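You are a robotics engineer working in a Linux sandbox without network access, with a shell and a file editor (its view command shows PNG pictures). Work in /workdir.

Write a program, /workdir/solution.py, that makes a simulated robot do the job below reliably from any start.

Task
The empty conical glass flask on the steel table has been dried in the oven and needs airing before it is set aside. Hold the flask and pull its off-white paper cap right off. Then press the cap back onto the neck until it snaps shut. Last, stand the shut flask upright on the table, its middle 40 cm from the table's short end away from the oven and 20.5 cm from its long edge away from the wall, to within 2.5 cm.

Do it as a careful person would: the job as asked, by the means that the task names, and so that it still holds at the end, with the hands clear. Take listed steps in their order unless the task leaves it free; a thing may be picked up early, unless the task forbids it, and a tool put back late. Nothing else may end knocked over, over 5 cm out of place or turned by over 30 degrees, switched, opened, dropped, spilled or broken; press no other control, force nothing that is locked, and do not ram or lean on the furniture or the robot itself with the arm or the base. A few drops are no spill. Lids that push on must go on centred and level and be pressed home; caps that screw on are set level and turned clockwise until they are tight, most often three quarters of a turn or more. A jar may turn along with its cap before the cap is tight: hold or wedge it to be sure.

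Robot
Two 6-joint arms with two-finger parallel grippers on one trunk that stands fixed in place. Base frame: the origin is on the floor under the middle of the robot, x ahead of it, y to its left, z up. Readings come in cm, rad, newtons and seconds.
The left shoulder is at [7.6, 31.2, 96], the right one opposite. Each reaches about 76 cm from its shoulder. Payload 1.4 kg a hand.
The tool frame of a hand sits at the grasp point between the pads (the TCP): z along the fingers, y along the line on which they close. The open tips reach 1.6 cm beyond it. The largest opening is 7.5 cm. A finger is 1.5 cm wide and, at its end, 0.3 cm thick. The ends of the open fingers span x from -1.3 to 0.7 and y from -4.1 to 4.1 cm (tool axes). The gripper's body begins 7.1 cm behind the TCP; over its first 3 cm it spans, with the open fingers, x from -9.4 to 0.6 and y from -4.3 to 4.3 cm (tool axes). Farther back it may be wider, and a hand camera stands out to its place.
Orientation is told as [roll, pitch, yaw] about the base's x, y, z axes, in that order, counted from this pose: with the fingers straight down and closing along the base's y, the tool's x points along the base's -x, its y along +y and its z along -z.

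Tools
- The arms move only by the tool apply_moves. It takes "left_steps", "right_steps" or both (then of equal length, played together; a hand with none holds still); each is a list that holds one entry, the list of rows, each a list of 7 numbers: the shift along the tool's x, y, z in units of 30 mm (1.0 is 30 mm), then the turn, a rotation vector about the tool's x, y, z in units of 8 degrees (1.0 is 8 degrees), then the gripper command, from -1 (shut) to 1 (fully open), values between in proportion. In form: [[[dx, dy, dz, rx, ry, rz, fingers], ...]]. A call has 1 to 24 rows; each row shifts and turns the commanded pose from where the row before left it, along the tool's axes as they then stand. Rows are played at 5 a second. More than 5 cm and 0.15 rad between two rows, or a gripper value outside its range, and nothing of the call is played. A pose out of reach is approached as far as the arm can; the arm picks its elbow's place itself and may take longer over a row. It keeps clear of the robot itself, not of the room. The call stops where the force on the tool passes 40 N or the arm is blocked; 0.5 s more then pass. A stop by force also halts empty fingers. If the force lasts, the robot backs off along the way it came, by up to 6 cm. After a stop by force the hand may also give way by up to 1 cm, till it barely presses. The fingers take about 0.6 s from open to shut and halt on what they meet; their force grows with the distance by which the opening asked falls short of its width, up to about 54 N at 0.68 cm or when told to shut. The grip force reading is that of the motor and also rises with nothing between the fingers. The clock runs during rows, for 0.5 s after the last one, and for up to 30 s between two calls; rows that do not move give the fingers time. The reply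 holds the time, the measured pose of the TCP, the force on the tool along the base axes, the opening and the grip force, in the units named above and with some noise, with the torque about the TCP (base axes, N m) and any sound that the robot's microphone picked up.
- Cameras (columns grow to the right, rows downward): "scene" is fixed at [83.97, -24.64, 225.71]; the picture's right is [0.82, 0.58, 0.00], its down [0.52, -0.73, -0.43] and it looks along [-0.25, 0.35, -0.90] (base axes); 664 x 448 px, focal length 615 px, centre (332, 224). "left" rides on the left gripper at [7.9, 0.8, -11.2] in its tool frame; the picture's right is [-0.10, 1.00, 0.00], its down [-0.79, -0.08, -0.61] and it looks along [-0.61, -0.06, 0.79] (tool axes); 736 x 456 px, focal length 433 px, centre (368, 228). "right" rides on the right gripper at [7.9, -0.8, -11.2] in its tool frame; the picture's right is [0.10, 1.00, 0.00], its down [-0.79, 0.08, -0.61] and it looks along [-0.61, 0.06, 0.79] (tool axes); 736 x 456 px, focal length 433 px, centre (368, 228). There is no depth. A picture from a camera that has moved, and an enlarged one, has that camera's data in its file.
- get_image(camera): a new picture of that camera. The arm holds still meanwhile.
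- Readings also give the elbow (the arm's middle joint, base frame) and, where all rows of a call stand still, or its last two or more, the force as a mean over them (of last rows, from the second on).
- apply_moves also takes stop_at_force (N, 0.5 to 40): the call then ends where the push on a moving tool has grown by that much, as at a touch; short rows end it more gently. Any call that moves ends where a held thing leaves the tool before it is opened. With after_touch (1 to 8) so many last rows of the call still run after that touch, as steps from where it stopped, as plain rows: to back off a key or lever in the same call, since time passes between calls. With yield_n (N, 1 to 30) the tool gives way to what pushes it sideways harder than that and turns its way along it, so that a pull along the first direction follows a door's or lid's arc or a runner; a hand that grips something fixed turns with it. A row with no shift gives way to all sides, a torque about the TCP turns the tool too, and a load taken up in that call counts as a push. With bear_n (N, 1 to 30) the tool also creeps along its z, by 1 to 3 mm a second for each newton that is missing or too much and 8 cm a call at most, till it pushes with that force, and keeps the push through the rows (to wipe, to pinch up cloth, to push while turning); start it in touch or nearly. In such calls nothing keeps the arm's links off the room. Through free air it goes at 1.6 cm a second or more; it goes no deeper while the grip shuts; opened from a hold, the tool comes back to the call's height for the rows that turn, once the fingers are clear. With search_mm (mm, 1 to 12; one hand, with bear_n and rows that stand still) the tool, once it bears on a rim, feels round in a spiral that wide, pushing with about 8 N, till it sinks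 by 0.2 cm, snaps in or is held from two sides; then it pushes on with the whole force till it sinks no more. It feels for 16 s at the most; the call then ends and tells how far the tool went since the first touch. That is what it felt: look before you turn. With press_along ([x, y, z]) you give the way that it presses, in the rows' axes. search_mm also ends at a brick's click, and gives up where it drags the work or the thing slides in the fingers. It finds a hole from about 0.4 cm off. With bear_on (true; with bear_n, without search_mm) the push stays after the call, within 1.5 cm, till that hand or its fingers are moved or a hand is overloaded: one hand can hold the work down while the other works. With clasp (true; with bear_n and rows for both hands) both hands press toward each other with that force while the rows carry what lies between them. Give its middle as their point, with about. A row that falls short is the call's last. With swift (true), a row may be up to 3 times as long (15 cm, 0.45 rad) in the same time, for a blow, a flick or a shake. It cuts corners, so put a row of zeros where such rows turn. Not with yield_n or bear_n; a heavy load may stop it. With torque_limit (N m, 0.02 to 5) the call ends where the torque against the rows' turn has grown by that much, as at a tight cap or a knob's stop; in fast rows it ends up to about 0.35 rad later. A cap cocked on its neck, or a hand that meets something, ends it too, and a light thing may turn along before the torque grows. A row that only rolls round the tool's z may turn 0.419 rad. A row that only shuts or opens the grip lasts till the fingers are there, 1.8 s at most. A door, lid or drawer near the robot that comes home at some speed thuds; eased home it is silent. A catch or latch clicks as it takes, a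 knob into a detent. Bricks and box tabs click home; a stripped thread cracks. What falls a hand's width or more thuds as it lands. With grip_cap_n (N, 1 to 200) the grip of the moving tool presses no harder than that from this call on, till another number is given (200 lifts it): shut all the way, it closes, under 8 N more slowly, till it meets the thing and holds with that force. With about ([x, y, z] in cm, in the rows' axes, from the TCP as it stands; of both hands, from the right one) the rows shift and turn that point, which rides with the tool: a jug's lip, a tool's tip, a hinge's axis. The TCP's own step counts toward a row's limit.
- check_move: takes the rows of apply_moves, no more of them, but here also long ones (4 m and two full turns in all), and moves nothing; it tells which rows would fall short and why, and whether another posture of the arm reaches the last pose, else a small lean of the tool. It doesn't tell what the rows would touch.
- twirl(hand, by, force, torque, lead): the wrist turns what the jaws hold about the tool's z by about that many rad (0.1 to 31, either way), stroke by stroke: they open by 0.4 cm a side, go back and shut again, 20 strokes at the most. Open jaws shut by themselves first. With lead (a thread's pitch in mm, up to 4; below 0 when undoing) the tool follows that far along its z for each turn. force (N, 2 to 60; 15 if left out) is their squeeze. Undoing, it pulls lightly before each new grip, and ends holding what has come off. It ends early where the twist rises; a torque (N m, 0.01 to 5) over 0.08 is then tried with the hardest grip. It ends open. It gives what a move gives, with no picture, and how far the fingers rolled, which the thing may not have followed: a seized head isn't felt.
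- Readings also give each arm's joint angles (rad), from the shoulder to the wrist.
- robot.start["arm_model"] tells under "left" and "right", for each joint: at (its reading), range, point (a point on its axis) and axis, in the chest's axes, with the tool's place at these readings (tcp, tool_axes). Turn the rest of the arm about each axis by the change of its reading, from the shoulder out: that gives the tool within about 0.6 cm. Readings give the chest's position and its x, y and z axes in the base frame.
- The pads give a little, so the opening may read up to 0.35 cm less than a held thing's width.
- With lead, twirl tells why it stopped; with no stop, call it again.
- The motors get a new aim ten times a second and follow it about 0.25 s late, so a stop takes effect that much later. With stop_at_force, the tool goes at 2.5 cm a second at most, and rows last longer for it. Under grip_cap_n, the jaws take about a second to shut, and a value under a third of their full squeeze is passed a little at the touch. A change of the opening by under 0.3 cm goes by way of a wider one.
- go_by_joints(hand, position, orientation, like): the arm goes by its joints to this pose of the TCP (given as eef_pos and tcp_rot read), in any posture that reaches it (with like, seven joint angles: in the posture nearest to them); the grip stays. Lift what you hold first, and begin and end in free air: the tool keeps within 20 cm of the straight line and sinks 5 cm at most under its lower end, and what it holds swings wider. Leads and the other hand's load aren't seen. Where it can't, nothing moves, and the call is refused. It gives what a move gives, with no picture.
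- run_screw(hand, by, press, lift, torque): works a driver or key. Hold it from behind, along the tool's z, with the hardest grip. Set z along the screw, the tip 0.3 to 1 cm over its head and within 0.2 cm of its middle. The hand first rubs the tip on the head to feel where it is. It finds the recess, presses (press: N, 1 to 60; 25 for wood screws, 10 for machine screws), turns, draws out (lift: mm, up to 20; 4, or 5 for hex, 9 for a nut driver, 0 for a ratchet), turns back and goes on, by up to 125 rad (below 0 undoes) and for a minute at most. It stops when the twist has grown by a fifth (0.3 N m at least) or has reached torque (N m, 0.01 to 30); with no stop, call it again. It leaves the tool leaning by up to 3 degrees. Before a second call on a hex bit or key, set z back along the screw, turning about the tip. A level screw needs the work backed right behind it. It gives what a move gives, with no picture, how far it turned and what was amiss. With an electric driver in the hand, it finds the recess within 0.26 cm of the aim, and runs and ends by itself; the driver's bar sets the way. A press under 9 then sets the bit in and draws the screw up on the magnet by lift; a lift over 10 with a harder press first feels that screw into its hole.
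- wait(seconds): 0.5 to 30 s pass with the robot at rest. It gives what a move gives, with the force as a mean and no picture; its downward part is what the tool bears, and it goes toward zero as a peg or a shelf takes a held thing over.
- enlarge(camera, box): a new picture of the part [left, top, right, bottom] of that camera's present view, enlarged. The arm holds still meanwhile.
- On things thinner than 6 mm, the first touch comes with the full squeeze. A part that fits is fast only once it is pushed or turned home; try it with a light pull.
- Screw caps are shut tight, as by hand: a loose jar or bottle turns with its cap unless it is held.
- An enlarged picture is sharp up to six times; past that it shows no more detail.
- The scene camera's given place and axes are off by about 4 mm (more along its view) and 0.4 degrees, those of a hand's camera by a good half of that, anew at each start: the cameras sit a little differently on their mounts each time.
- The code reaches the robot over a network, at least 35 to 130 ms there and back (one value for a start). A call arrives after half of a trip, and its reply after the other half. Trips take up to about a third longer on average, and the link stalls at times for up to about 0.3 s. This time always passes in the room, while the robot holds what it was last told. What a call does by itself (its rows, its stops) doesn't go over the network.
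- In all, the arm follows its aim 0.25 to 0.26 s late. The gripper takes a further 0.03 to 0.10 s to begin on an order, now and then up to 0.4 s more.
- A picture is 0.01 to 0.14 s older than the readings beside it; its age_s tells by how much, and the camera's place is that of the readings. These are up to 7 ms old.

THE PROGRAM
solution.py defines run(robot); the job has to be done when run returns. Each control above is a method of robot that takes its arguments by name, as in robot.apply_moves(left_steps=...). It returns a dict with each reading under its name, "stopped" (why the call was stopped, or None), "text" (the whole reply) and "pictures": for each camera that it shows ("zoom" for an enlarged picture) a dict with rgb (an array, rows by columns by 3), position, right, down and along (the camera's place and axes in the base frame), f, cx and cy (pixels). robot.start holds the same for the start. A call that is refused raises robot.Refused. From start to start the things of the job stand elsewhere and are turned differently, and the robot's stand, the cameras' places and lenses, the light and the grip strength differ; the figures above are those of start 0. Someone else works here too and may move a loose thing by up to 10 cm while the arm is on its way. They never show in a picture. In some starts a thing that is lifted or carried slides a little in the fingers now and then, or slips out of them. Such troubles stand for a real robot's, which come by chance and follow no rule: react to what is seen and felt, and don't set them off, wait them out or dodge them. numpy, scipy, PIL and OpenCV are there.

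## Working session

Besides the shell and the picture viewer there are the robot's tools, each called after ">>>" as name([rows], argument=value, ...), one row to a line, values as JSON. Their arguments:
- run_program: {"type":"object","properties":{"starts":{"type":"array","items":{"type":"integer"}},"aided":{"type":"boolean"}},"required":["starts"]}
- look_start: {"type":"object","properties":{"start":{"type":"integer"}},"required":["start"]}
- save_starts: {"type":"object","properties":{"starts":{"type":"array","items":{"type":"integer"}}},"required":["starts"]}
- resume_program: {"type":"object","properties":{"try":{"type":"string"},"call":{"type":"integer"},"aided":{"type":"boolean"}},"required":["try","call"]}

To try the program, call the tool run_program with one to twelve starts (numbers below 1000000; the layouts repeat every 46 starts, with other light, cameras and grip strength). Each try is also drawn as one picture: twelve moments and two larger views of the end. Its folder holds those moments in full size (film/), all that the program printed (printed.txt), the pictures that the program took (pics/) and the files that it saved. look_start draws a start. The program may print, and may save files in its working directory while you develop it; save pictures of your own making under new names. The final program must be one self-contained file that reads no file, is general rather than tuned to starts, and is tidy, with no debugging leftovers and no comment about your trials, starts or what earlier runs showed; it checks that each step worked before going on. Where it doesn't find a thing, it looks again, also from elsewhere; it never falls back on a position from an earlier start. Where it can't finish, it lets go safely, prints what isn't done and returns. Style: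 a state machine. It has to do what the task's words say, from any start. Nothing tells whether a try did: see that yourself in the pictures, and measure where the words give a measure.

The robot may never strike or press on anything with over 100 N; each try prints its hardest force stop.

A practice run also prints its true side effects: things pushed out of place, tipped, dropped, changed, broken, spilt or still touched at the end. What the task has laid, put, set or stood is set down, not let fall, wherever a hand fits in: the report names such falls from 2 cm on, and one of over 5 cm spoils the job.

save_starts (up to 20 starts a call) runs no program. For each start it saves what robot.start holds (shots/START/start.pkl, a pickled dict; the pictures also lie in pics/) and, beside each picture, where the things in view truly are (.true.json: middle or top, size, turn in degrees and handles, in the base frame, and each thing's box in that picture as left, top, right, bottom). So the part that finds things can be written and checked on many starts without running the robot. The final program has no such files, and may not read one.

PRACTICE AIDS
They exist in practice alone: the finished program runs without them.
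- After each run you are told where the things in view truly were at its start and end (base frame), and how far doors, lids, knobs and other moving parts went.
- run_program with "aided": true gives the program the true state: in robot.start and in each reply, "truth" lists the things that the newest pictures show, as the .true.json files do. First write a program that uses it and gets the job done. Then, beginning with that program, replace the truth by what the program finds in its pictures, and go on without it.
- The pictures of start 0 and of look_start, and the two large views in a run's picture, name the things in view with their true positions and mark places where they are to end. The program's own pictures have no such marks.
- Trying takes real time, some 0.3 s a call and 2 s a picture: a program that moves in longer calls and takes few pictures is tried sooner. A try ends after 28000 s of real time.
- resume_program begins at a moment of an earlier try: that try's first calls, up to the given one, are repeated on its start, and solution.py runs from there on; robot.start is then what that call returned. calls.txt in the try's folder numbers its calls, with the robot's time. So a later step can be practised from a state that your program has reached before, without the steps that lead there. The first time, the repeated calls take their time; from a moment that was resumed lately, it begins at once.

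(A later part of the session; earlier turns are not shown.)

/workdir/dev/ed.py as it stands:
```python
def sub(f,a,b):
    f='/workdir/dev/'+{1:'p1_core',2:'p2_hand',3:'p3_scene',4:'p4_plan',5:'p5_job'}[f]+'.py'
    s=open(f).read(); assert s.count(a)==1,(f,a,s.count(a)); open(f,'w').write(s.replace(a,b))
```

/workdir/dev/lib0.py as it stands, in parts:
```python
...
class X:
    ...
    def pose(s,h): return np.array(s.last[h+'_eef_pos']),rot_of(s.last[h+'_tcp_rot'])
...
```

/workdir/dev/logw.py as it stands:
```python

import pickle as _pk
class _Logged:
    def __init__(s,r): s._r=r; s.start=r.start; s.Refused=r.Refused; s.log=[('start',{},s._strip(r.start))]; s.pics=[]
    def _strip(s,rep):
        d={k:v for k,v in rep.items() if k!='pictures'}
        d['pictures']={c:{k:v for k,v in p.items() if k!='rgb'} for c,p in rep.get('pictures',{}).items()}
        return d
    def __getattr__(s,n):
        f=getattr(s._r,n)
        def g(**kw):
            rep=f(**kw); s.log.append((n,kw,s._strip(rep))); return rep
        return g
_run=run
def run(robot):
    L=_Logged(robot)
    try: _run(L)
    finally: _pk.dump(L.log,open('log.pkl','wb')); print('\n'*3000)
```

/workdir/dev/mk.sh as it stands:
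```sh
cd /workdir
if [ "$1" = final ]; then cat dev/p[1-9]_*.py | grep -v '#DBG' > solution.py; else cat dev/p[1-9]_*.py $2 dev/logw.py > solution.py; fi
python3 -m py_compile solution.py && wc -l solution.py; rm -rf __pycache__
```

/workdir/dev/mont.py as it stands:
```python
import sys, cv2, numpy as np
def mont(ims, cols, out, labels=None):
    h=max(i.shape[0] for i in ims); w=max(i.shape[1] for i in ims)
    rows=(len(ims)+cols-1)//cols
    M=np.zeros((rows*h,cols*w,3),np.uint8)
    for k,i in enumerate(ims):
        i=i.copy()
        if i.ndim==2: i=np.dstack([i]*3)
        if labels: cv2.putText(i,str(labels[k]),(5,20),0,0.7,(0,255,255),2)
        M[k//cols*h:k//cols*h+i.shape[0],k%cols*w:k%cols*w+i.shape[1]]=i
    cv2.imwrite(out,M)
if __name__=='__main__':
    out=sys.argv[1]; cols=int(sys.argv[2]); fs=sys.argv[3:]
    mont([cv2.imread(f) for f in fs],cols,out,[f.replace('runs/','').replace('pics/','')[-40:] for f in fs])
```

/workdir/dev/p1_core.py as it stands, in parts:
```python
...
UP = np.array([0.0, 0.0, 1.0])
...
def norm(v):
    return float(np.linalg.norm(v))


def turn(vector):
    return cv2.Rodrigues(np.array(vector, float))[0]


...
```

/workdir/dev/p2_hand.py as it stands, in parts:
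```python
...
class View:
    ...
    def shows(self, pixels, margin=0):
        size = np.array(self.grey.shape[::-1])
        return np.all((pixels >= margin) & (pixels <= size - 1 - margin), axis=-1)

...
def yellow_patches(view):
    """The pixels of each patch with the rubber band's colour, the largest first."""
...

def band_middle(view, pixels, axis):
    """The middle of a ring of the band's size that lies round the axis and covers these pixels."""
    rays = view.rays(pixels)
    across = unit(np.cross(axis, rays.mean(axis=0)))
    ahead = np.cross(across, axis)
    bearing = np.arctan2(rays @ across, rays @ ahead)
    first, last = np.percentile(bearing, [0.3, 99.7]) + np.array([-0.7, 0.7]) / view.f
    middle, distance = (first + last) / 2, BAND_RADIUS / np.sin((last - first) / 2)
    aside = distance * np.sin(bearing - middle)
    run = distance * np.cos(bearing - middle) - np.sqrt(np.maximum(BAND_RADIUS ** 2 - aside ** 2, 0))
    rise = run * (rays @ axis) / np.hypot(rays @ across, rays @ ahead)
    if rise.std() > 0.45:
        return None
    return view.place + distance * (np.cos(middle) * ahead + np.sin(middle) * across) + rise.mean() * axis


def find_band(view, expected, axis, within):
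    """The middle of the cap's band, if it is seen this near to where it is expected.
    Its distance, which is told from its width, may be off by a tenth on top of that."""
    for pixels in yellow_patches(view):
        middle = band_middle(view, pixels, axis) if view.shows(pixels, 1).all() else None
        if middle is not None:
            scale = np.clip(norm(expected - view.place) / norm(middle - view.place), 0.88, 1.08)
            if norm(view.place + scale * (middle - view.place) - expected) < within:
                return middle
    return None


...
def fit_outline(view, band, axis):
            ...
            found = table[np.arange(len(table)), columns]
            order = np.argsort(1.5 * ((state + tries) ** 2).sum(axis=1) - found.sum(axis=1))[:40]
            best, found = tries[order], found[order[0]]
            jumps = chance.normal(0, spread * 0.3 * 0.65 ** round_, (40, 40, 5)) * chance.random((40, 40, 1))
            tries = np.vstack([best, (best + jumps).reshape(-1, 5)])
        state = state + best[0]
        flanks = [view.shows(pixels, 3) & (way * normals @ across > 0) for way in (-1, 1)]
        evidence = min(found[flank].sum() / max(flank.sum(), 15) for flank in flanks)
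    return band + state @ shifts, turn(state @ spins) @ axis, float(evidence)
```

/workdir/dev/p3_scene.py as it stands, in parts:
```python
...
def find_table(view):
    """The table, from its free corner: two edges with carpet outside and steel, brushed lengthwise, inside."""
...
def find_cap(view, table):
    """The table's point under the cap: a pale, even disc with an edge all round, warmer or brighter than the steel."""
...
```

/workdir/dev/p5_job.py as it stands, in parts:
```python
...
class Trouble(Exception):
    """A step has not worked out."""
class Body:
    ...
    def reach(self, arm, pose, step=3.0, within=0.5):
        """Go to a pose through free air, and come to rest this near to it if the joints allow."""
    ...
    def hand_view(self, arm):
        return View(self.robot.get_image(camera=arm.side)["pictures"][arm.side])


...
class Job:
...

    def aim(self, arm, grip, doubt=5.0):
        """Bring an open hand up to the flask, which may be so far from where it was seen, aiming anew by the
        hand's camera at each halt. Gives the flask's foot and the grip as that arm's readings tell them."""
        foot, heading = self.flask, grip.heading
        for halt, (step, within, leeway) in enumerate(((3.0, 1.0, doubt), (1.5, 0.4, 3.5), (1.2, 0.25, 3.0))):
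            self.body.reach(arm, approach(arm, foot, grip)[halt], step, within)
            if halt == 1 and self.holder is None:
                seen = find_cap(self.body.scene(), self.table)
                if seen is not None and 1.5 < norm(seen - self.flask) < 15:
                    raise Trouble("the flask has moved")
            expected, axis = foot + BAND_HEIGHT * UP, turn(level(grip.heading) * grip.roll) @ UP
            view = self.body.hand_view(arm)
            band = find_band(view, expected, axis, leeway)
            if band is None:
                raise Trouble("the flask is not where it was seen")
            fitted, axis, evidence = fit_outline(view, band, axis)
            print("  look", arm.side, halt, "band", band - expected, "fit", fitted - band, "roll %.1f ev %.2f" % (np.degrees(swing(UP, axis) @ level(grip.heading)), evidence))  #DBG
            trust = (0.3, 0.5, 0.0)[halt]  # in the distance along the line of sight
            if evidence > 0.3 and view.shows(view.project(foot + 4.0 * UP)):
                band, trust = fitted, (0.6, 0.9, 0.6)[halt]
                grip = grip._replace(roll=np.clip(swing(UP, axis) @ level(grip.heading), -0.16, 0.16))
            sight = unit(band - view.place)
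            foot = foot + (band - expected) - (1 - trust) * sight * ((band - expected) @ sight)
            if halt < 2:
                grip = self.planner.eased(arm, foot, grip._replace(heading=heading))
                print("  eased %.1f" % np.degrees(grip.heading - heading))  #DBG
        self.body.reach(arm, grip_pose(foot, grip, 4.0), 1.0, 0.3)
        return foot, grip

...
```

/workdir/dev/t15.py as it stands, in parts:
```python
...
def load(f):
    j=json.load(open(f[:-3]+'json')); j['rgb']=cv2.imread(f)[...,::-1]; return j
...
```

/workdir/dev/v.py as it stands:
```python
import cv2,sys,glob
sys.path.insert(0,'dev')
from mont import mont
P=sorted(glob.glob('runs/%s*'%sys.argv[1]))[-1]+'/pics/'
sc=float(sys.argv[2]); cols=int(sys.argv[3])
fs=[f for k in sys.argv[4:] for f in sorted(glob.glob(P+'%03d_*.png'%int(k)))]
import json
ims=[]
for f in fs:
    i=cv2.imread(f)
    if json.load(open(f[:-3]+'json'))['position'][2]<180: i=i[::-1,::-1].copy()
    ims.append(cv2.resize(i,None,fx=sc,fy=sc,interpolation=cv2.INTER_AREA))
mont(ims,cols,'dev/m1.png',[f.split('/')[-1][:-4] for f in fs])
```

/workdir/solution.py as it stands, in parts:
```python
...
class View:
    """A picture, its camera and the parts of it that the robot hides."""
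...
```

```bash
cd /workdir/dev && cp p2_hand.py p2_hand.bak6 && cp p5_job.py p5_job.bak6 && python3 - <<'EOF'
from ed import sub
sub(2,'''def band_middle(view, pixels, axis):''','''def largest_piece(pixels):
    """Those of a patch's pixels that make up its largest unbroken piece."""
    mask = np.zeros(pixels.max(axis=0) + 1, np.uint8)
    mask[tuple(pixels.T)] = 1
    labels = cv2.connectedComponents(mask)[1][tuple(pixels.T)]
    return pixels[labels == np.bincount(labels).argmax()]


def band_middle(view, pixels, axis):''')
sub(2,'''    """The middle of the cap's band, if it is seen this near to where it is expected.
    Its distance, which is told from its width, may be off by a tenth on top of that."""
    for pixels in yellow_patches(view):
        middle = band_middle(view, pixels, axis) if view.shows(pixels, 1).all() else None
        if middle is not None:
''','''    """The middle of the cap's band, if it is seen this near to where it is expected.
    Its distance, which is told from its width, may be off by a tenth on top of that.
    Loose specks at a patch's ends may be of the band or of things behind it, so both readings are tried."""
    for pixels in yellow_patches(view):
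        readings = [band_middle(view, part, axis) for part in (pixels, largest_piece(pixels))]
        readings = [middle for middle in readings if middle is not None]
        if readings and view.shows(pixels, 1).all():
            middle = min(readings, key=lambda reading: norm(reading - expected))
''')
sub(5,'''            view = self.body.hand_view(arm)
            band = find_band(view, expected, axis, leeway)
            if band is None:
                raise Trouble("the flask is not where it was seen")
''','''            view, band = self.see_band(arm, expected, axis, leeway)
''')
sub(5,'''    def aim(self, arm, grip, doubt=5.0):''','''    def see_band(self, arm, expected, axis, leeway):
        """A hand's view and the cap's band in it, from where the hand is or else from a little higher."""
        for rise in (0.0, 1.5):
            if rise:
                self.body.reach(arm, (arm.pose[0] + rise * UP, arm.pose[1]), 1.0)
            view = self.body.hand_view(arm)
            band = find_band(view, expected, axis, leeway)
            if band is not None:
                return view, band
        raise Trouble("the flask is not where it was seen")

    def aim(self, arm, grip, doubt=5.0):''')
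sub(2,'''    return band + state @ shifts, turn(state @ spins) @ axis, float(evidence)
''','''    return band + state @ shifts, turn(state @ spins) @ axis, float(evidence)

''')
EOF
for f in p2_hand p3_scene p4_plan; do echo "-- $f"; tail -c 120 $f.py | cat -A | tail -4; done; for f in p2_hand p3_scene p4_plan p5_job; do echo "-- $f"; head -3 $f.py | cat -A | cut -c1-60; done
```

```text
-- p2_hand
ax(flank.sum(), 15) for flank in flanks)$
    return band + state @ shifts, turn(state @ spins) @ axis, float(evidence)$
$
-- p3_scene
    if strength > 0.6:$
        blocks.append((place - DISH_RADIUS, place + DISH_RADIUS, DISH_HEIGHT))$
    return blocks$
-- p4_plan
_HEIGHT)])$
        return min(ways, key=lambda poses: wary.strain(arm, poses) + 0.05 * norm(poses[0][0] - arm.pose[0]))$
-- p2_hand
$
# ----------------------------------------------------------
$
-- p3_scene
$
# ----------------------------------------------------------
$
-- p4_plan
$
# ----------------------------------------------------------
$
-- p5_job
$
# ----------------------------------------------------------
$
```

```bash
cd /workdir && echo >> dev/p3_scene.py && echo >> dev/p4_plan.py && sh dev/mk.sh final && diff dev/final_a.txt solution.py; python3 - <<'EOF'
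import sys, json, numpy as np, cv2
sys.dont_write_bytecode=True
sys.path.insert(0,'.')
import solution as S
def V(f):
    d=json.load(open(f[:-3]+'json')); d['rgb']=cv2.imread(f)[...,::-1]; return S.View(d)
for run,sc,hs in (('047_start302',96,('098_left','106_left')),('045_start276',2,('008_left',)),('046_start284',2,('005_left',))):
    P='runs/%s/pics/'%run
    t=S.find_table(V(P+'002_scene.png')); foot=S.find_cap(V(P+'%03d_scene.png'%sc),t)
    e=foot+S.BAND_HEIGHT*S.UP
    for h in hs: print(run,h,e.round(1),S.find_band(V(P+h+'.png'),e,S.UP,5.0))
EOF
```

```text
1105 solution.py
238a239,246
> def largest_piece(pixels):
>     """Those of a patch's pixels that make up its largest unbroken piece."""
>     mask = np.zeros(pixels.max(axis=0) + 1, np.uint8)
>     mask[tuple(pixels.T)] = 1
>     labels = cv2.connectedComponents(mask)[1][tuple(pixels.T)]
>     return pixels[labels == np.bincount(labels).argmax()]
> 
> 
257c265,266
<     Its distance, which is told from its width, may be off by a tenth on top of that."""
---
>     Its distance, which is told from its width, may be off by a tenth on top of that.
>     Loose specks at a patch's ends may be of the band or of things behind it, so both readings are tried."""
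259,260c268,271
<         middle = band_middle(view, pixels, axis) if view.shows(pixels, 1).all() else None
<         if middle is not None:
---
>         readings = [band_middle(view, part, axis) for part in (pixels, largest_piece(pixels))]
>         readings = [middle for middle in readings if middle is not None]
>         if readings and view.shows(pixels, 1).all():
>             middle = min(readings, key=lambda reading: norm(reading - expected))
308a320
> 
491a504
> 
644a658
> 
832a847,857
>     def see_band(self, arm, expected, axis, leeway):
>         """A hand's view and the cap's band in it, from where the hand is or else from a little higher."""
>         for rise in (0.0, 1.5):
>             if rise:
>                 self.body.reach(arm, (arm.pose[0] + rise * UP, arm.pose[1]), 1.0)
>             view = self.body.hand_view(arm)
>             band = find_band(view, expected, axis, leeway)
>             if band is not None:
>                 return view, band
>         raise Trouble("the flask is not where it was seen")
> 
844,847c869
<             view = self.body.hand_view(arm)
<             band = find_band(view, expected, axis, leeway)
<             if band is None:
<                 raise Trouble("the flask is not where it was seen")
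---
>             view, band = self.see_band(arm, expected, axis, leeway)
047_start302 098_left [ 51.3   3.2 102. ] [ 51.64716234   3.17211704 101.00629406]
047_start302 106_left [ 51.3   3.2 102. ] [ 51.76801691   3.06442259 101.06406257]
045_start276 008_left [ 55.3  10.5 102. ] [ 55.18569948  10.00990229 102.10551404]
046_start284 005_left [ 54.5   6.5 102. ] [ 53.74560979   7.14624478 102.61551192]
```

```bash
cd /workdir && cat > dev/h_second.py <<'EOF'

_find_band, _calls = find_band, [0]
def find_band(*a):
    _calls[0] += 1
    return None if _calls[0] % 2 else _find_band(*a)
EOF
sh dev/mk.sh dev dev/h_second.py
```

```text
1152 solution.py
```

>>> run_program(starts=[302,292,297])

```text
start 302: the program ran to its end; ended at 276 s after 221 calls; force stops 0; side effects: none; picture: runs/048_start302/film.png
truly, at the start (base frame, cm): conical flask middle [69.5, 5.0, 97.1], turned -62.0 degrees; prep table top top [90.0, 22.4, 90.0], turned 0.0 degrees; petri dish middle [40.0, 10.0, 90.7], turned -180.0 degrees
truly, at the end (base frame, cm): conical flask middle [70.2, 12.9, 97.1], turned -38.0 degrees; prep table top top [90.0, 22.4, 90.0], turned 0.0 degrees; petri dish middle [40.0, 10.0, 90.7], turned -180.0 degrees; paper cover middle [70.2, 12.9, 102.7], turned -40.0 degrees

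start 292: the program ran to its end; ended at 157 s after 121 calls; force stops 0; side effects: none; picture: runs/048_start292/film.png
truly, at the start (base frame, cm): conical flask middle [69.9, -10.6, 97.1], turned -88.0 degrees; prep table top top [77.4, -25.0, 90.0], turned -90.0 degrees; petri dish middle [65.0, 25.0, 90.7], turned 90.0 degrees; paper cover middle [69.9, -10.6, 102.7], turned -88.0 degrees; lab oven heat dial middle [57.4, -68.0, 97.2], turned to -0.0 degrees (shut 0.0, open 270.0)
truly, at the end (base frame, cm): conical flask middle [67.2, -4.5, 97.1], turned -140.0 degrees; prep table top top [77.4, -25.0, 90.0], turned -90.0 degrees; lab oven door middle [59.1, -52.3, 125.5], turned to 0.0 degrees (shut 0.0, open 110.0); petri dish middle [65.0, 25.0, 90.7], turned 90.0 degrees; paper cover middle [67.2, -4.5, 102.7], turned -140.0 degrees
truly, parts that move: lab oven heat dial turns from 0 (shut) to 270 (open) degrees: -0 at the start, -0 to -0 on the way, -0 at the end; lab oven door turns from 0 (shut) to 110 (open) degrees: 0 at the start, 0 to 0 on the way, 0 at the end

start 297: the program ran to its end; ended at 154 s after 119 calls; force stops 0; side effects: none; picture: runs/048_start297/film.png
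truly, at the start (base frame, cm): conical flask middle [63.1, -2.9, 97.1], turned -19.0 degrees; prep table top top [90.0, 12.4, 90.0], turned 0.0 degrees; sample box lid middle [77.5, 30.0, 94.1], turned -180.0 degrees; petri dish middle [40.0, 0.0, 90.7], turned -180.0 degrees; sample box middle [77.5, 30.0, 92.3], turned -180.0 degrees; paper cover middle [63.1, -2.9, 102.7], turned -19.0 degrees; oven flex middle [88.3, 42.7, 104.2]
truly, at the end (base frame, cm): conical flask middle [69.2, 3.0, 97.1], turned 60.0 degrees; prep table top top [90.0, 12.4, 90.0], turned 0.0 degrees; petri dish middle [40.0, 0.0, 90.7], turned -180.0 degrees
```

```bash
cd /workdir && grep -hE "Trouble|Done|Not done" runs/048_*/printed.txt; sh dev/mk.sh final && cp solution.py dev/final_b.txt && md5sum solution.py
```

```text
Done: the flask is aired, shut and 1.0 cm from its place.
Done: the flask is aired, shut and 0.9 cm from its place.
Trouble in carry_over: the flask slipped
Trouble in grip_cap: the fingers did not close on the cap
Trouble in grip_cap: the fingers did not close on the cap
Done: the flask is aired, shut and 0.1 cm from its place.
1105 solution.py
0f662b8daef6887ffd508fd0b5c8499a  solution.py
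```

>>> run_program(starts=[303,304,305,306,307,308,309,310,311,312,313,314])

```text
start 303: the program ran to its end; ended at 136 s after 98 calls; force stops 0; side effects: none; picture: runs/049_start303/film.png
truly, at the start (base frame, cm): conical flask middle [53.4, -2.5, 97.1], turned 23.0 degrees; prep table top top [90.0, 22.4, 90.0], turned 0.0 degrees; paper cover middle [53.4, -2.5, 102.7], turned 23.0 degrees; petri dish middle [40.0, 10.0, 90.7], turned -180.0 degrees
truly, at the end (base frame, cm): conical flask middle [70.6, 12.9, 97.1], turned 112.0 degrees; prep table top top [90.0, 22.4, 90.0], turned 0.0 degrees; petri dish middle [40.0, 10.0, 90.7], turned -180.0 degrees; sample box lid middle [65.0, 27.3, 94.1], turned -180.0 degrees; sample box middle [65.0, 27.3, 92.3], turned -180.0 degrees; paper cover middle [70.6, 12.9, 102.7], turned 112.0 degrees
Done: the flask is aired, shut and 0.3 cm from its place.

start 304: the program ran to its end; ended at 110 s after 74 calls; force stops 0; side effects: none; picture: runs/049_start304/film.png
truly, at the start (base frame, cm): conical flask middle [57.8, 4.1, 97.1], turned 22.0 degrees; prep table top top [77.4, -25.0, 90.0], turned -90.0 degrees; petri dish middle [65.0, 25.0, 90.7], turned 90.0 degrees; paper cover middle [57.8, 4.1, 102.7], turned 22.0 degrees
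truly, at the end (base frame, cm): conical flask middle [67.5, -5.2, 97.1], turned -35.0 degrees; prep table top top [77.4, -25.0, 90.0], turned -90.0 degrees; lab oven door middle [59.1, -52.3, 125.5], turned to 0.0 degrees (shut 0.0, open 110.0); petri dish middle [65.0, 25.0, 90.7], turned 90.0 degrees; paper cover middle [67.5, -5.2, 102.7], turned -35.0 degrees
truly, parts that move: lab oven door turns from 0 (shut) to 110 (open) degrees: 0 at the start, 0 to 0 on the way, 0 at the end
Done: the flask is aired, shut and 0.9 cm from its place.

start 305: the program ran to its end; ended at 180 s after 118 calls; force stops 0; side effects: none; picture: runs/049_start305/film.png
truly, at the start (base frame, cm): conical flask middle [75.6, -4.5, 97.1], turned -72.0 degrees; prep table top top [82.4, -20.0, 90.0], turned -90.0 degrees; petri dish middle [70.0, 30.0, 90.7], turned 90.0 degrees; lab oven heat dial middle [62.4, -63.0, 97.2], turned to -0.0 degrees (shut 0.0, open 270.0)
truly, at the end (base frame, cm): conical flask middle [73.3, 0.6, 97.1], turned -68.0 degrees; prep table top top [82.4, -20.0, 90.0], turned -90.0 degrees; lab oven door middle [64.1, -47.3, 125.5], turned to 0.0 degrees (shut 0.0, open 110.0); petri dish middle [70.0, 30.0, 90.7], turned 90.0 degrees
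truly, parts that move: lab oven heat dial turns from 0 (shut) to 270 (open) degrees: -0 at the start, -0 to -0 on the way, -0 at the end; lab oven door turns from 0 (shut) to 110 (open) degrees: 0 at the start, 0 to 0 on the way, 0 at the end
Done: the flask is aired, shut and 0.4 cm from its place.

start 306: the program ran to its end; ended at 137 s after 96 calls; force stops 0; side effects: none; picture: runs/049_start306/film.png
truly, at the start (base frame, cm): conical flask middle [60.4, 4.9, 97.1], turned -102.0 degrees; prep table top top [90.0, 12.4, 90.0], turned 0.0 degrees; sample box lid middle [60.7, 30.0, 94.1], turned -180.0 degrees; sample box middle [60.7, 30.0, 92.3], turned -180.0 degrees; paper cover middle [60.4, 4.9, 102.7], turned -102.0 degrees; petri dish middle [40.0, 0.0, 90.7], turned -180.0 degrees; oven flex middle [88.3, 42.7, 104.2]
truly, at the end (base frame, cm): conical flask middle [68.8, 2.4, 97.1], turned -45.0 degrees; prep table top top [90.0, 12.4, 90.0], turned 0.0 degrees; sample box lid middle [60.7, 30.0, 94.1], turned -180.0 degrees; sample box middle [60.7, 30.0, 92.3], turned -180.0 degrees; petri dish middle [40.0, 0.0, 90.7], turned -180.0 degrees
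Done: the flask is aired, shut and 1.2 cm from its place.

start 307: the program ran to its end; ended at 132 s after 92 calls; force stops 0; side effects: none; picture: runs/049_start307/film.png
truly, at the start (base frame, cm): conical flask middle [62.7, 8.8, 97.1], turned 131.0 degrees; prep table top top [90.0, 12.4, 90.0], turned 0.0 degrees; paper cover middle [62.7, 8.8, 102.7], turned 131.0 degrees; sample box lid middle [75.0, 30.0, 94.1], turned -180.0 degrees; sample box middle [75.0, 30.0, 92.3], turned -180.0 degrees; petri dish middle [40.0, 0.0, 90.7], turned -180.0 degrees; oven flex middle [88.3, 42.7, 104.2]
truly, at the end (base frame, cm): conical flask middle [69.9, 3.4, 97.1], turned -168.0 degrees; prep table top top [90.0, 12.4, 90.0], turned 0.0 degrees; petri dish middle [40.0, 0.0, 90.7], turned -180.0 degrees; sample box lid middle [75.0, 30.0, 94.1], turned -180.0 degrees
Done: the flask is aired, shut and 0.2 cm from its place.

start 308: the program ran to its end; ended at 177 s after 122 calls; force stops 0; side effects: none; picture: runs/049_start308/film.png
truly, at the start (base frame, cm): conical flask middle [67.2, -5.2, 97.1], turned -104.0 degrees; prep table top top [82.4, -20.0, 90.0], turned -90.0 degrees; petri dish middle [70.0, 30.0, 90.7], turned 90.0 degrees; paper cover middle [67.2, -5.2, 102.7], turned -104.0 degrees; lab oven heat dial middle [62.4, -63.0, 97.2], turned to -0.0 degrees (shut 0.0, open 270.0)
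truly, at the end (base frame, cm): conical flask middle [73.1, -0.4, 97.1], turned -103.0 degrees; prep table top top [82.4, -20.0, 90.0], turned -90.0 degrees; lab oven door middle [64.1, -47.3, 125.5], turned to 0.0 degrees (shut 0.0, open 110.0); petri dish middle [70.0, 30.0, 90.7], turned 90.0 degrees
truly, parts that move: lab oven heat dial turns from 0 (shut) to 270 (open) degrees: -0 at the start, -0 to -0 on the way, -0 at the end; lab oven door turns from 0 (shut) to 110 (open) degrees: 0 at the start, 0 to 0 on the way, 0 at the end
Done: the flask is aired, shut and 0.5 cm from its place.

start 309: the program ran to its end; ended at 137 s after 99 calls; force stops 0; side effects: none; picture: runs/049_start309/film.png
truly, at the start (base frame, cm): conical flask middle [67.7, 12.0, 97.1], turned 162.0 degrees; prep table top top [90.0, 17.4, 90.0], turned 0.0 degrees; sample box lid middle [70.9, 35.0, 94.1], turned -180.0 degrees; sample box middle [70.9, 35.0, 92.3], turned -180.0 degrees; paper cover middle [67.7, 12.0, 102.7], turned 162.0 degrees; petri dish middle [40.0, 5.0, 90.7], turned -180.0 degrees
truly, at the end (base frame, cm): conical flask middle [70.1, 8.1, 97.1], turned -149.0 degrees; prep table top top [90.0, 17.4, 90.0], turned 0.0 degrees; petri dish middle [40.0, 5.0, 90.7], turned -180.0 degrees; sample box lid middle [70.9, 35.0, 94.1], turned -180.0 degrees; sample box middle [70.9, 35.0, 92.3], turned -180.0 degrees; paper cover middle [70.1, 8.1, 102.7], turned -149.0 degrees
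Done: the flask is aired, shut and 0.1 cm from its place.

start 310: the program ran to its end; ended at 150 s after 102 calls; force stops 0; side effects: none; picture: runs/049_start310/film.png
truly, at the start (base frame, cm): conical flask middle [59.5, 5.5, 97.1], turned 161.0 degrees; prep table top top [90.0, 17.4, 90.0], turned 0.0 degrees; sample box lid middle [65.0, 25.1, 94.1], turned -180.0 degrees; sample box middle [65.0, 25.1, 92.3], turned -180.0 degrees; paper cover middle [59.5, 5.5, 102.7], turned 161.0 degrees; petri dish middle [40.0, 5.0, 90.7], turned -180.0 degrees; oven flex middle [88.3, 47.7, 104.2]
truly, at the end (base frame, cm): conical flask middle [69.1, 8.2, 97.1], turned -119.0 degrees; prep table top top [90.0, 17.4, 90.0], turned 0.0 degrees; petri dish middle [40.0, 5.0, 90.7], turned -180.0 degrees; sample box lid middle [65.0, 25.1, 94.1], turned -180.0 degrees; sample box middle [65.0, 25.1, 92.3], turned -180.0 degrees; paper cover middle [69.1, 8.2, 102.7], turned -119.0 degrees
Done: the flask is aired, shut and 0.2 cm from its place.

start 311: the program ran to its end; ended at 110 s after 73 calls; force stops 0; side effects: none; picture: runs/049_start311/film.png
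truly, at the start (base frame, cm): conical flask middle [43.5, 20.5, 97.1], turned 173.0 degrees; prep table top top [90.0, 22.4, 90.0], turned 0.0 degrees; paper cover middle [43.5, 20.5, 102.7], turned 173.0 degrees; petri dish middle [40.0, 10.0, 90.7], turned -180.0 degrees; sample box lid middle [65.0, 46.9, 94.1], turned 180.0 degrees; sample box middle [65.0, 46.9, 92.3], turned -180.0 degrees
truly, at the end (base frame, cm): conical flask middle [69.4, 12.8, 97.1], turned -136.0 degrees; prep table top top [90.0, 22.4, 90.0], turned 0.0 degrees; petri dish middle [40.0, 10.0, 90.7], turned -180.0 degrees; sample box lid middle [65.0, 46.9, 94.1], turned 180.0 degrees; sample box middle [65.0, 46.9, 92.3], turned -180.0 degrees; paper cover middle [69.4, 12.8, 102.7], turned -136.0 degrees
Done: the flask is aired, shut and 0.5 cm from its place.

start 312: the program ran to its end; ended at 108 s after 73 calls; force stops 0; side effects: none; picture: runs/049_start312/film.png
truly, at the start (base frame, cm): conical flask middle [59.1, 1.9, 97.1], turned 12.0 degrees; prep table top top [77.4, -35.0, 90.0], turned -90.0 degrees; petri dish middle [65.0, 15.0, 90.7], turned 90.0 degrees; paper cover middle [59.1, 1.9, 102.7], turned 12.0 degrees
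truly, at the end (base frame, cm): conical flask middle [67.9, -14.5, 97.1], turned -44.0 degrees; prep table top top [77.4, -35.0, 90.0], turned -90.0 degrees; paper cover middle [67.9, -14.5, 102.7], turned -42.0 degrees; petri dish middle [65.0, 15.0, 90.7], turned 90.0 degrees; lab oven door middle [59.1, -62.3, 125.5], turned to 0.0 degrees (shut 0.0, open 110.0)
truly, parts that move: lab oven door turns from 0 (shut) to 110 (open) degrees: 0 at the start, 0 to 0 on the way, 0 at the end
Done: the flask is aired, shut and 0.1 cm from its place.

start 313: the program ran to its end; ended at 99 s after 69 calls; force stops 0; side effects: none; picture: runs/049_start313/film.png
truly, at the start (base frame, cm): conical flask middle [53.7, 1.6, 97.1], turned 107.0 degrees; prep table top top [90.0, 12.4, 90.0], turned 0.0 degrees; sample box lid middle [65.0, 24.1, 94.1], turned -180.0 degrees; sample box middle [65.0, 24.1, 92.3], turned -180.0 degrees; paper cover middle [53.7, 1.6, 102.7], turned 107.0 degrees; petri dish middle [40.0, 0.0, 90.7], turned -180.0 degrees; oven flex middle [88.3, 42.7, 104.2]
truly, at the end (base frame, cm): conical flask middle [69.2, 2.6, 97.1], turned 168.0 degrees; prep table top top [90.0, 12.4, 90.0], turned 0.0 degrees; petri dish middle [40.0, 0.0, 90.7], turned -180.0 degrees; sample box lid middle [65.0, 24.1, 94.1], turned -180.0 degrees; sample box middle [65.0, 24.1, 92.3], turned -180.0 degrees
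Done: the flask is aired, shut and 0.5 cm from its place.

start 314: the program ran to its end; ended at 146 s after 99 calls; force stops 0; side effects: none; picture: runs/049_start314/film.png
truly, at the start (base frame, cm): conical flask middle [69.0, -15.5, 97.1], turned -9.0 degrees; prep table top top [82.4, -20.0, 90.0], turned -90.0 degrees; petri dish middle [70.0, 30.0, 90.7], turned 90.0 degrees; paper cover middle [69.0, -15.5, 102.7], turned -9.0 degrees
truly, at the end (base frame, cm): conical flask middle [72.3, -0.2, 97.1], turned 84.0 degrees; prep table top top [82.4, -20.0, 90.0], turned -90.0 degrees; lab oven door middle [64.1, -47.3, 125.5], turned to 0.0 degrees (shut 0.0, open 110.0); petri dish middle [70.0, 30.0, 90.7], turned 90.0 degrees
truly, parts that move: lab oven door turns from 0 (shut) to 110 (open) degrees: 0 at the start, 0 to 0 on the way, 0 at the end
Done: the flask is aired, shut and 0.8 cm from its place.
```

```bash
cd /workdir && ls runs/048_start302; grep -n "" runs/048_start302/printed.txt | cut -c1-200 | sed -n 1,200p; cat dev/logw.py
```

```text
calls.txt
film
film.png
log.pkl
pics
printed.txt
solution.py
1:STATE unfold
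2:STATE survey
3:flask [69.61  3.77 90.  ] [39.45 12.58]
4:STATE decide
5:work inf left [-72.    72.    17.19] [51.  3. 90.]
6:STATE pick_up
7:  look left 0 band [ 0.99  0.87 -1.1 ] fit [ 0.18 -0.05  0.02] roll 0.9 ev 0.65
8:  eased 0.0
9:  look left 1 band [ 0.14 -0.06  0.29] fit [-0.23  0.11  0.02] roll 0.9 ev 0.79
10:  eased 0.0
11:  look left 2 band [ 0.01 -0.12  0.07] fit [-0.19  0.11 -0.07] roll 0.9 ev 0.71
12:  took left 5.81 [70.24  4.75 89.29] 0.9138370822663631 short 0.64
13:STATE carry_over
14:  carry 1.618291521180177 [51.62  3.98 89.29] [-22.4  -78.95  20.05] 0
15:  leg 5.83 [ 0.06 -0.06  0.22]
16:Trouble in carry_over: the flask slipped
17:STATE recover
18:STATE set_down
19:  down 0.0 [ 0.61 -0.43  2.86] 5.3
20:STATE let_go
21:STATE survey
22:flask [59.86  2.23 90.  ] [29.72 10.87]
23:STATE decide
24:work 4.097053069710633 left [-84.    84.    17.19] [51.  3. 90.]
25:STATE hold_flask
26:  look left 0 band [ 0.7   0.08 -1.09] fit [-0.29  0.42  0.12] roll 0.2 ev 0.81
27:  eased 1.7
28:  look left 1 band [ 1.12 -3.82  1.15] fit [ 0.02 -0.03  0.04] roll -3.3 ev 0.19
29:  eased 1.7
30:  look left 2 band [-0.88  1.24 -0.12] fit [ 0.01  0.13 -0.01] roll 0.8 ev 0.44
31:  took left 5.43 [60.13  1.73 89.85] 0.8172788816589803 short 0.76
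32:STATE press_flask
33:STATE grip_cap
34:  look right 0 band [ 0.22  0.47 -0.8 ] fit [0.05 0.03 0.01] roll -0.3 ev 0.56
35:  eased -1.6
36:  look right 1 band [ 0.34 -0.09 -0.29] fit [0.1  0.2  0.01] roll 0.1 ev 0.59
37:  eased -1.6
38:  look right 2 band [0.47 0.24 0.31] fit [0. 0. 0.] roll 0.1 ev 0.00
39:  nudge 0.00
40:  nudge 0.00
41:  nudge 0.00
42:   ! 90.3 stopped in row 1 (right hand): the held thing left the tool; the commanded pose is now the measured one pop []
43:  cap 1.02 [60.86  2.52 89.18] 0.1381545945087501 [-0.06 -0.61 -0.07] [ 0.28  0.9   0.99 -0.1   0.41 -0.18]
44:Trouble in grip_cap: the fingers did not close on the cap
45:STATE recover
46:STATE seek_cap
47:STATE press_flask
48:STATE grip_cap
49:  look right 0 band [ 0.6   1.04 -0.65] fit [ 0.35  0.54 -0.06] roll -0.8 ev 0.54
50:  eased -1.6
51:  look right 1 band [ 0.72  0.83 -0.14] fit [ 0.04 -0.03 -0.01] roll -0.1 ev 0.57
52:  eased -1.6
53:  look right 2 band [0.22 0.22 0.23] fit [0. 0. 0.] roll -0.1 ev 0.00
54:  nudge 0.02
55:  nudge 0.02
56:  nudge 0.02
57:  cap 2.84 [61.35  3.83 89.35] -0.14225594635582658 [-0.07 -0.48 -0.12] [ 0.3   0.95  0.9  -0.07  0.44 -0.17]
58:   ! 121.8 stopped in row 2 (right hand): the held thing left the tool; the commanded pose is now the measured one None []
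59:Trouble in grip_cap: the fingers did not close on the cap
60:STATE recover
61:STATE seek_cap
62:STATE press_flask
63:STATE grip_cap
64:  look right 0 band [ 1.58  2.56 -0.75] fit [ 0.2   0.31 -0.01] roll -0.5 ev 0.53
65:  eased -1.6
66:  look right 1 band [ 0.73  1.44 -0.16] fit [ 0.01 -0.12 -0.  ] roll -0.3 ev 0.47
67:  eased -1.6
68:  look right 2 band [0.4  0.16 0.28] fit [0. 0. 0.] roll -0.3 ev 0.00
69:  nudge 0.02
70:  nudge 0.02
71:  nudge 0.03
72:  cap 4.59 [62.01  5.02 89.4 ] -0.2553371598176055 [-0.36  0.44  0.21] [ 0.34  1.    0.79 -0.04  0.47 -0.17]
73:STATE pull_cap
74:  slide 1 0.0 0.76
75:  slide 1 1.5 1.72
76:  slide 1 0.0 1.79
77:  slide 1 1.5 2.11
78:  slide 1 3.0 4.05
79:  slide 1 0.0 4.53
80:  slide 1 0.0 4.79
81:STATE air_flask
82:STATE enter_cap
83:  nest 4.81
84:STATE pull_cap
85:STATE enter_cap
86:  nest 3.88
87:STATE press_cap
88:  slide -1 0.0 1.20
89:  slide -1 0.0 0.79
90:   ! 203.8 None snap []
91:  slide -1 0.0 0.49
92:STATE release_cap
93:STATE carry_over
94:  carry 1.277153089310119 [70.58 11.18 89.85] [-82.32 -27.89  17.19] 0
95:  leg 5.37 [-0.15  0.08 -0.59]
96:  leg 5.37 [-0.13  0.06 -0.31]
97:  leg 5.37 [-0.26 -0.01 -0.06]
98:  carried 5.37 [69.93 11.7  98.81] [ 0.22  0.78  1.22 -0.11  1.32 -0.09] [-0.   -0.01  0.   -0.05 -0.01  0.01]
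99:STATE set_down
100:  down 0.0 [-0.03 -0.04 -0.04] 2.7
101:  down 1.5 [-0.03  0.08 -0.06] 0.9
102:  down 3.0 [-0.09 -0.06 -0.14] 4.5
103:STATE let_go
104:STATE survey
105:flask [69.02 10.81 90.  ] [38.73 19.6 ]
106:STATE decide
107:STATE pick_up
108:  look left 0 band [ 0.71  0.94 -1.15] fit [ 0.58 -0.15 -0.14] roll 0.2 ev 0.68
109:  eased 0.0
110:  look left 1 band [-0.1   0.12  0.39] fit [-0.06  0.04 -0.  ] roll 0.8 ev 0.72
111:  eased 0.0
112:  look left 2 band [ 0.14 -0.11  0.21] fit [0.03 0.03 0.11] roll 0.8 ev 0.66
113:  took left 5.76 [69.79 11.84 89.42] 0.827262280865107 short 0.58
114:STATE carry_over
115:  carry 0.8638018596872055 [71.08 12.71 89.42] [-16.93 -15.89  20.05] 0
116:  leg 5.73 [-0.27 -0.06 -0.3 ]
117:  leg 5.73 [ 0.16 -0.08  0.7 ]
118:  leg 5.73 [0.01 0.04 0.27]
119:  carried 5.73 [70.66 12.94 98.51] [ 0.26  0.79  1.16 -0.04  1.56 -0.02] [-0.   -0.01 -0.   -0.03 -0.   -0.  ]
120:STATE set_down
121:  down 0.0 [-0.07  0.04 -0.04] 1.9
122:  down 1.5 [-0.1   0.01 -0.09] 3.1
123:  down 3.0 [-0.05  0.04 -0.19] 4.0
124:STATE let_go
125:STATE survey
126:flask [70.4 11.7 90. ] [40.1  20.51]
127:STATE decide
128:STATE report
129:Done: the flask is aired, shut and 0.1 cm from its place.
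130:
131:
132:
133:
134:
135:
136:
137:
138:
139:
140:
141:
142:
143:
144:
145:
146:
147:
148:
149:
150:
151:
152:
153:
154:
155:
156:
157:
158:
159:
160:
161:
162:
163:
164:
165:
166:
167:
168:
169:
170:
171:
172:
173:
174:
175:
176:
177:
178:
179:
180:
181:
182:
183:
184:
185:
186:
187:
188:
189:
190:
191:
192:
193:
194:
195:
196:
197:
198:
199:
200:

import pickle as _pk
class _Logged:
    def __init__(s,r): s._r=r; s.start=r.start; s.Refused=r.Refused; s.log=[('start',{},s._strip(r.start))]; s.pics=[]
    def _strip(s,rep):
        d={k:v for k,v in rep.items() if k!='pictures'}
        d['pictures']={c:{k:v for k,v in p.items() if k!='rgb'} for c,p in rep.get('pictures',{}).items()}
        return d
    def __getattr__(s,n):
        f=getattr(s._r,n)
        def g(**kw):
            rep=f(**kw); s.log.append((n,kw,s._strip(rep))); return rep
        return g
_run=run
def run(robot):
    L=_Logged(robot)
    try: _run(L)
    finally: _pk.dump(L.log,open('log.pkl','wb')); print('\n'*3000)
```

```bash
cd /workdir && ls runs/048_start302/pics/*.png | xargs -n1 basename | tr '\n' ' '; cat dev/s2.py | head -50
```

```text
000_left.png 000_right.png 000_scene.png 002_scene.png 005_left.png 007_left.png 009_scene.png 010_left.png 012_left.png 014_left.png 016_left.png 038_scene.png 041_left.png 043_left.png 045_scene.png 046_left.png 048_left.png 050_left.png 054_left.png 066_right.png 068_right.png 070_right.png 072_right.png 076_right.png 079_right.png 101_right.png 103_right.png 105_right.png 107_right.png 111_right.png 113_right.png 132_right.png 134_right.png 136_right.png 139_right.png 141_right.png 143_right.png 212_scene.png 214_left.png 216_left.png 218_scene.png 219_left.png 222_left.png 225_left.png 227_left.png 251_scene.png import sys,glob,re
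# one line per run
for pre in sys.argv[1:]:
  for d in sorted(glob.glob('runs/'+pre+'*'),key=lambda s:(s[:8],int(s.split('start')[-1]))):
    t=open(d+'/printed.txt').read()
    out=[]
    for l in t.splitlines():
        w=re.sub(r"[][(),']",' ',l).split()
        if not w: continue
        if w[0]=='took': out.append('T%s%s'%(w[1][0],w[2]))
        elif w[0]=='nudge' and float(w[1])>0.07: out.append('NUDGE'+w[1])
        elif w[0]=='eased' and abs(float(w[1]))>2: out.append('e'+w[1])
        elif w[0]=='nest': out.append('n'+w[1])
        elif w[0]=='carry': out.append('C%.1f'%float(w[1]))
        elif w[0]=='!' and w[2]=='None': out.append(''.join(w[3:]))
        elif w[0]=='!': out.append('STOP<'+' '.join(w[2:16])+'>')
        elif w[0]=='Trouble': out.append('<'+' '.join(w[2:])+'>')
        elif w[0]=='Done:': out.append('DONE '+w[7])
        elif w[0] in('Not','The','No','search','Traceback'): out.append(l[:100])
    print(d[5:],' '.join(out))
```

```bash
cd /workdir && python3 dev/v.py 048_start302 0.7 3 43 48 54 68 72 79 103 107 113 134 139 143
```

```text
(no output)
```

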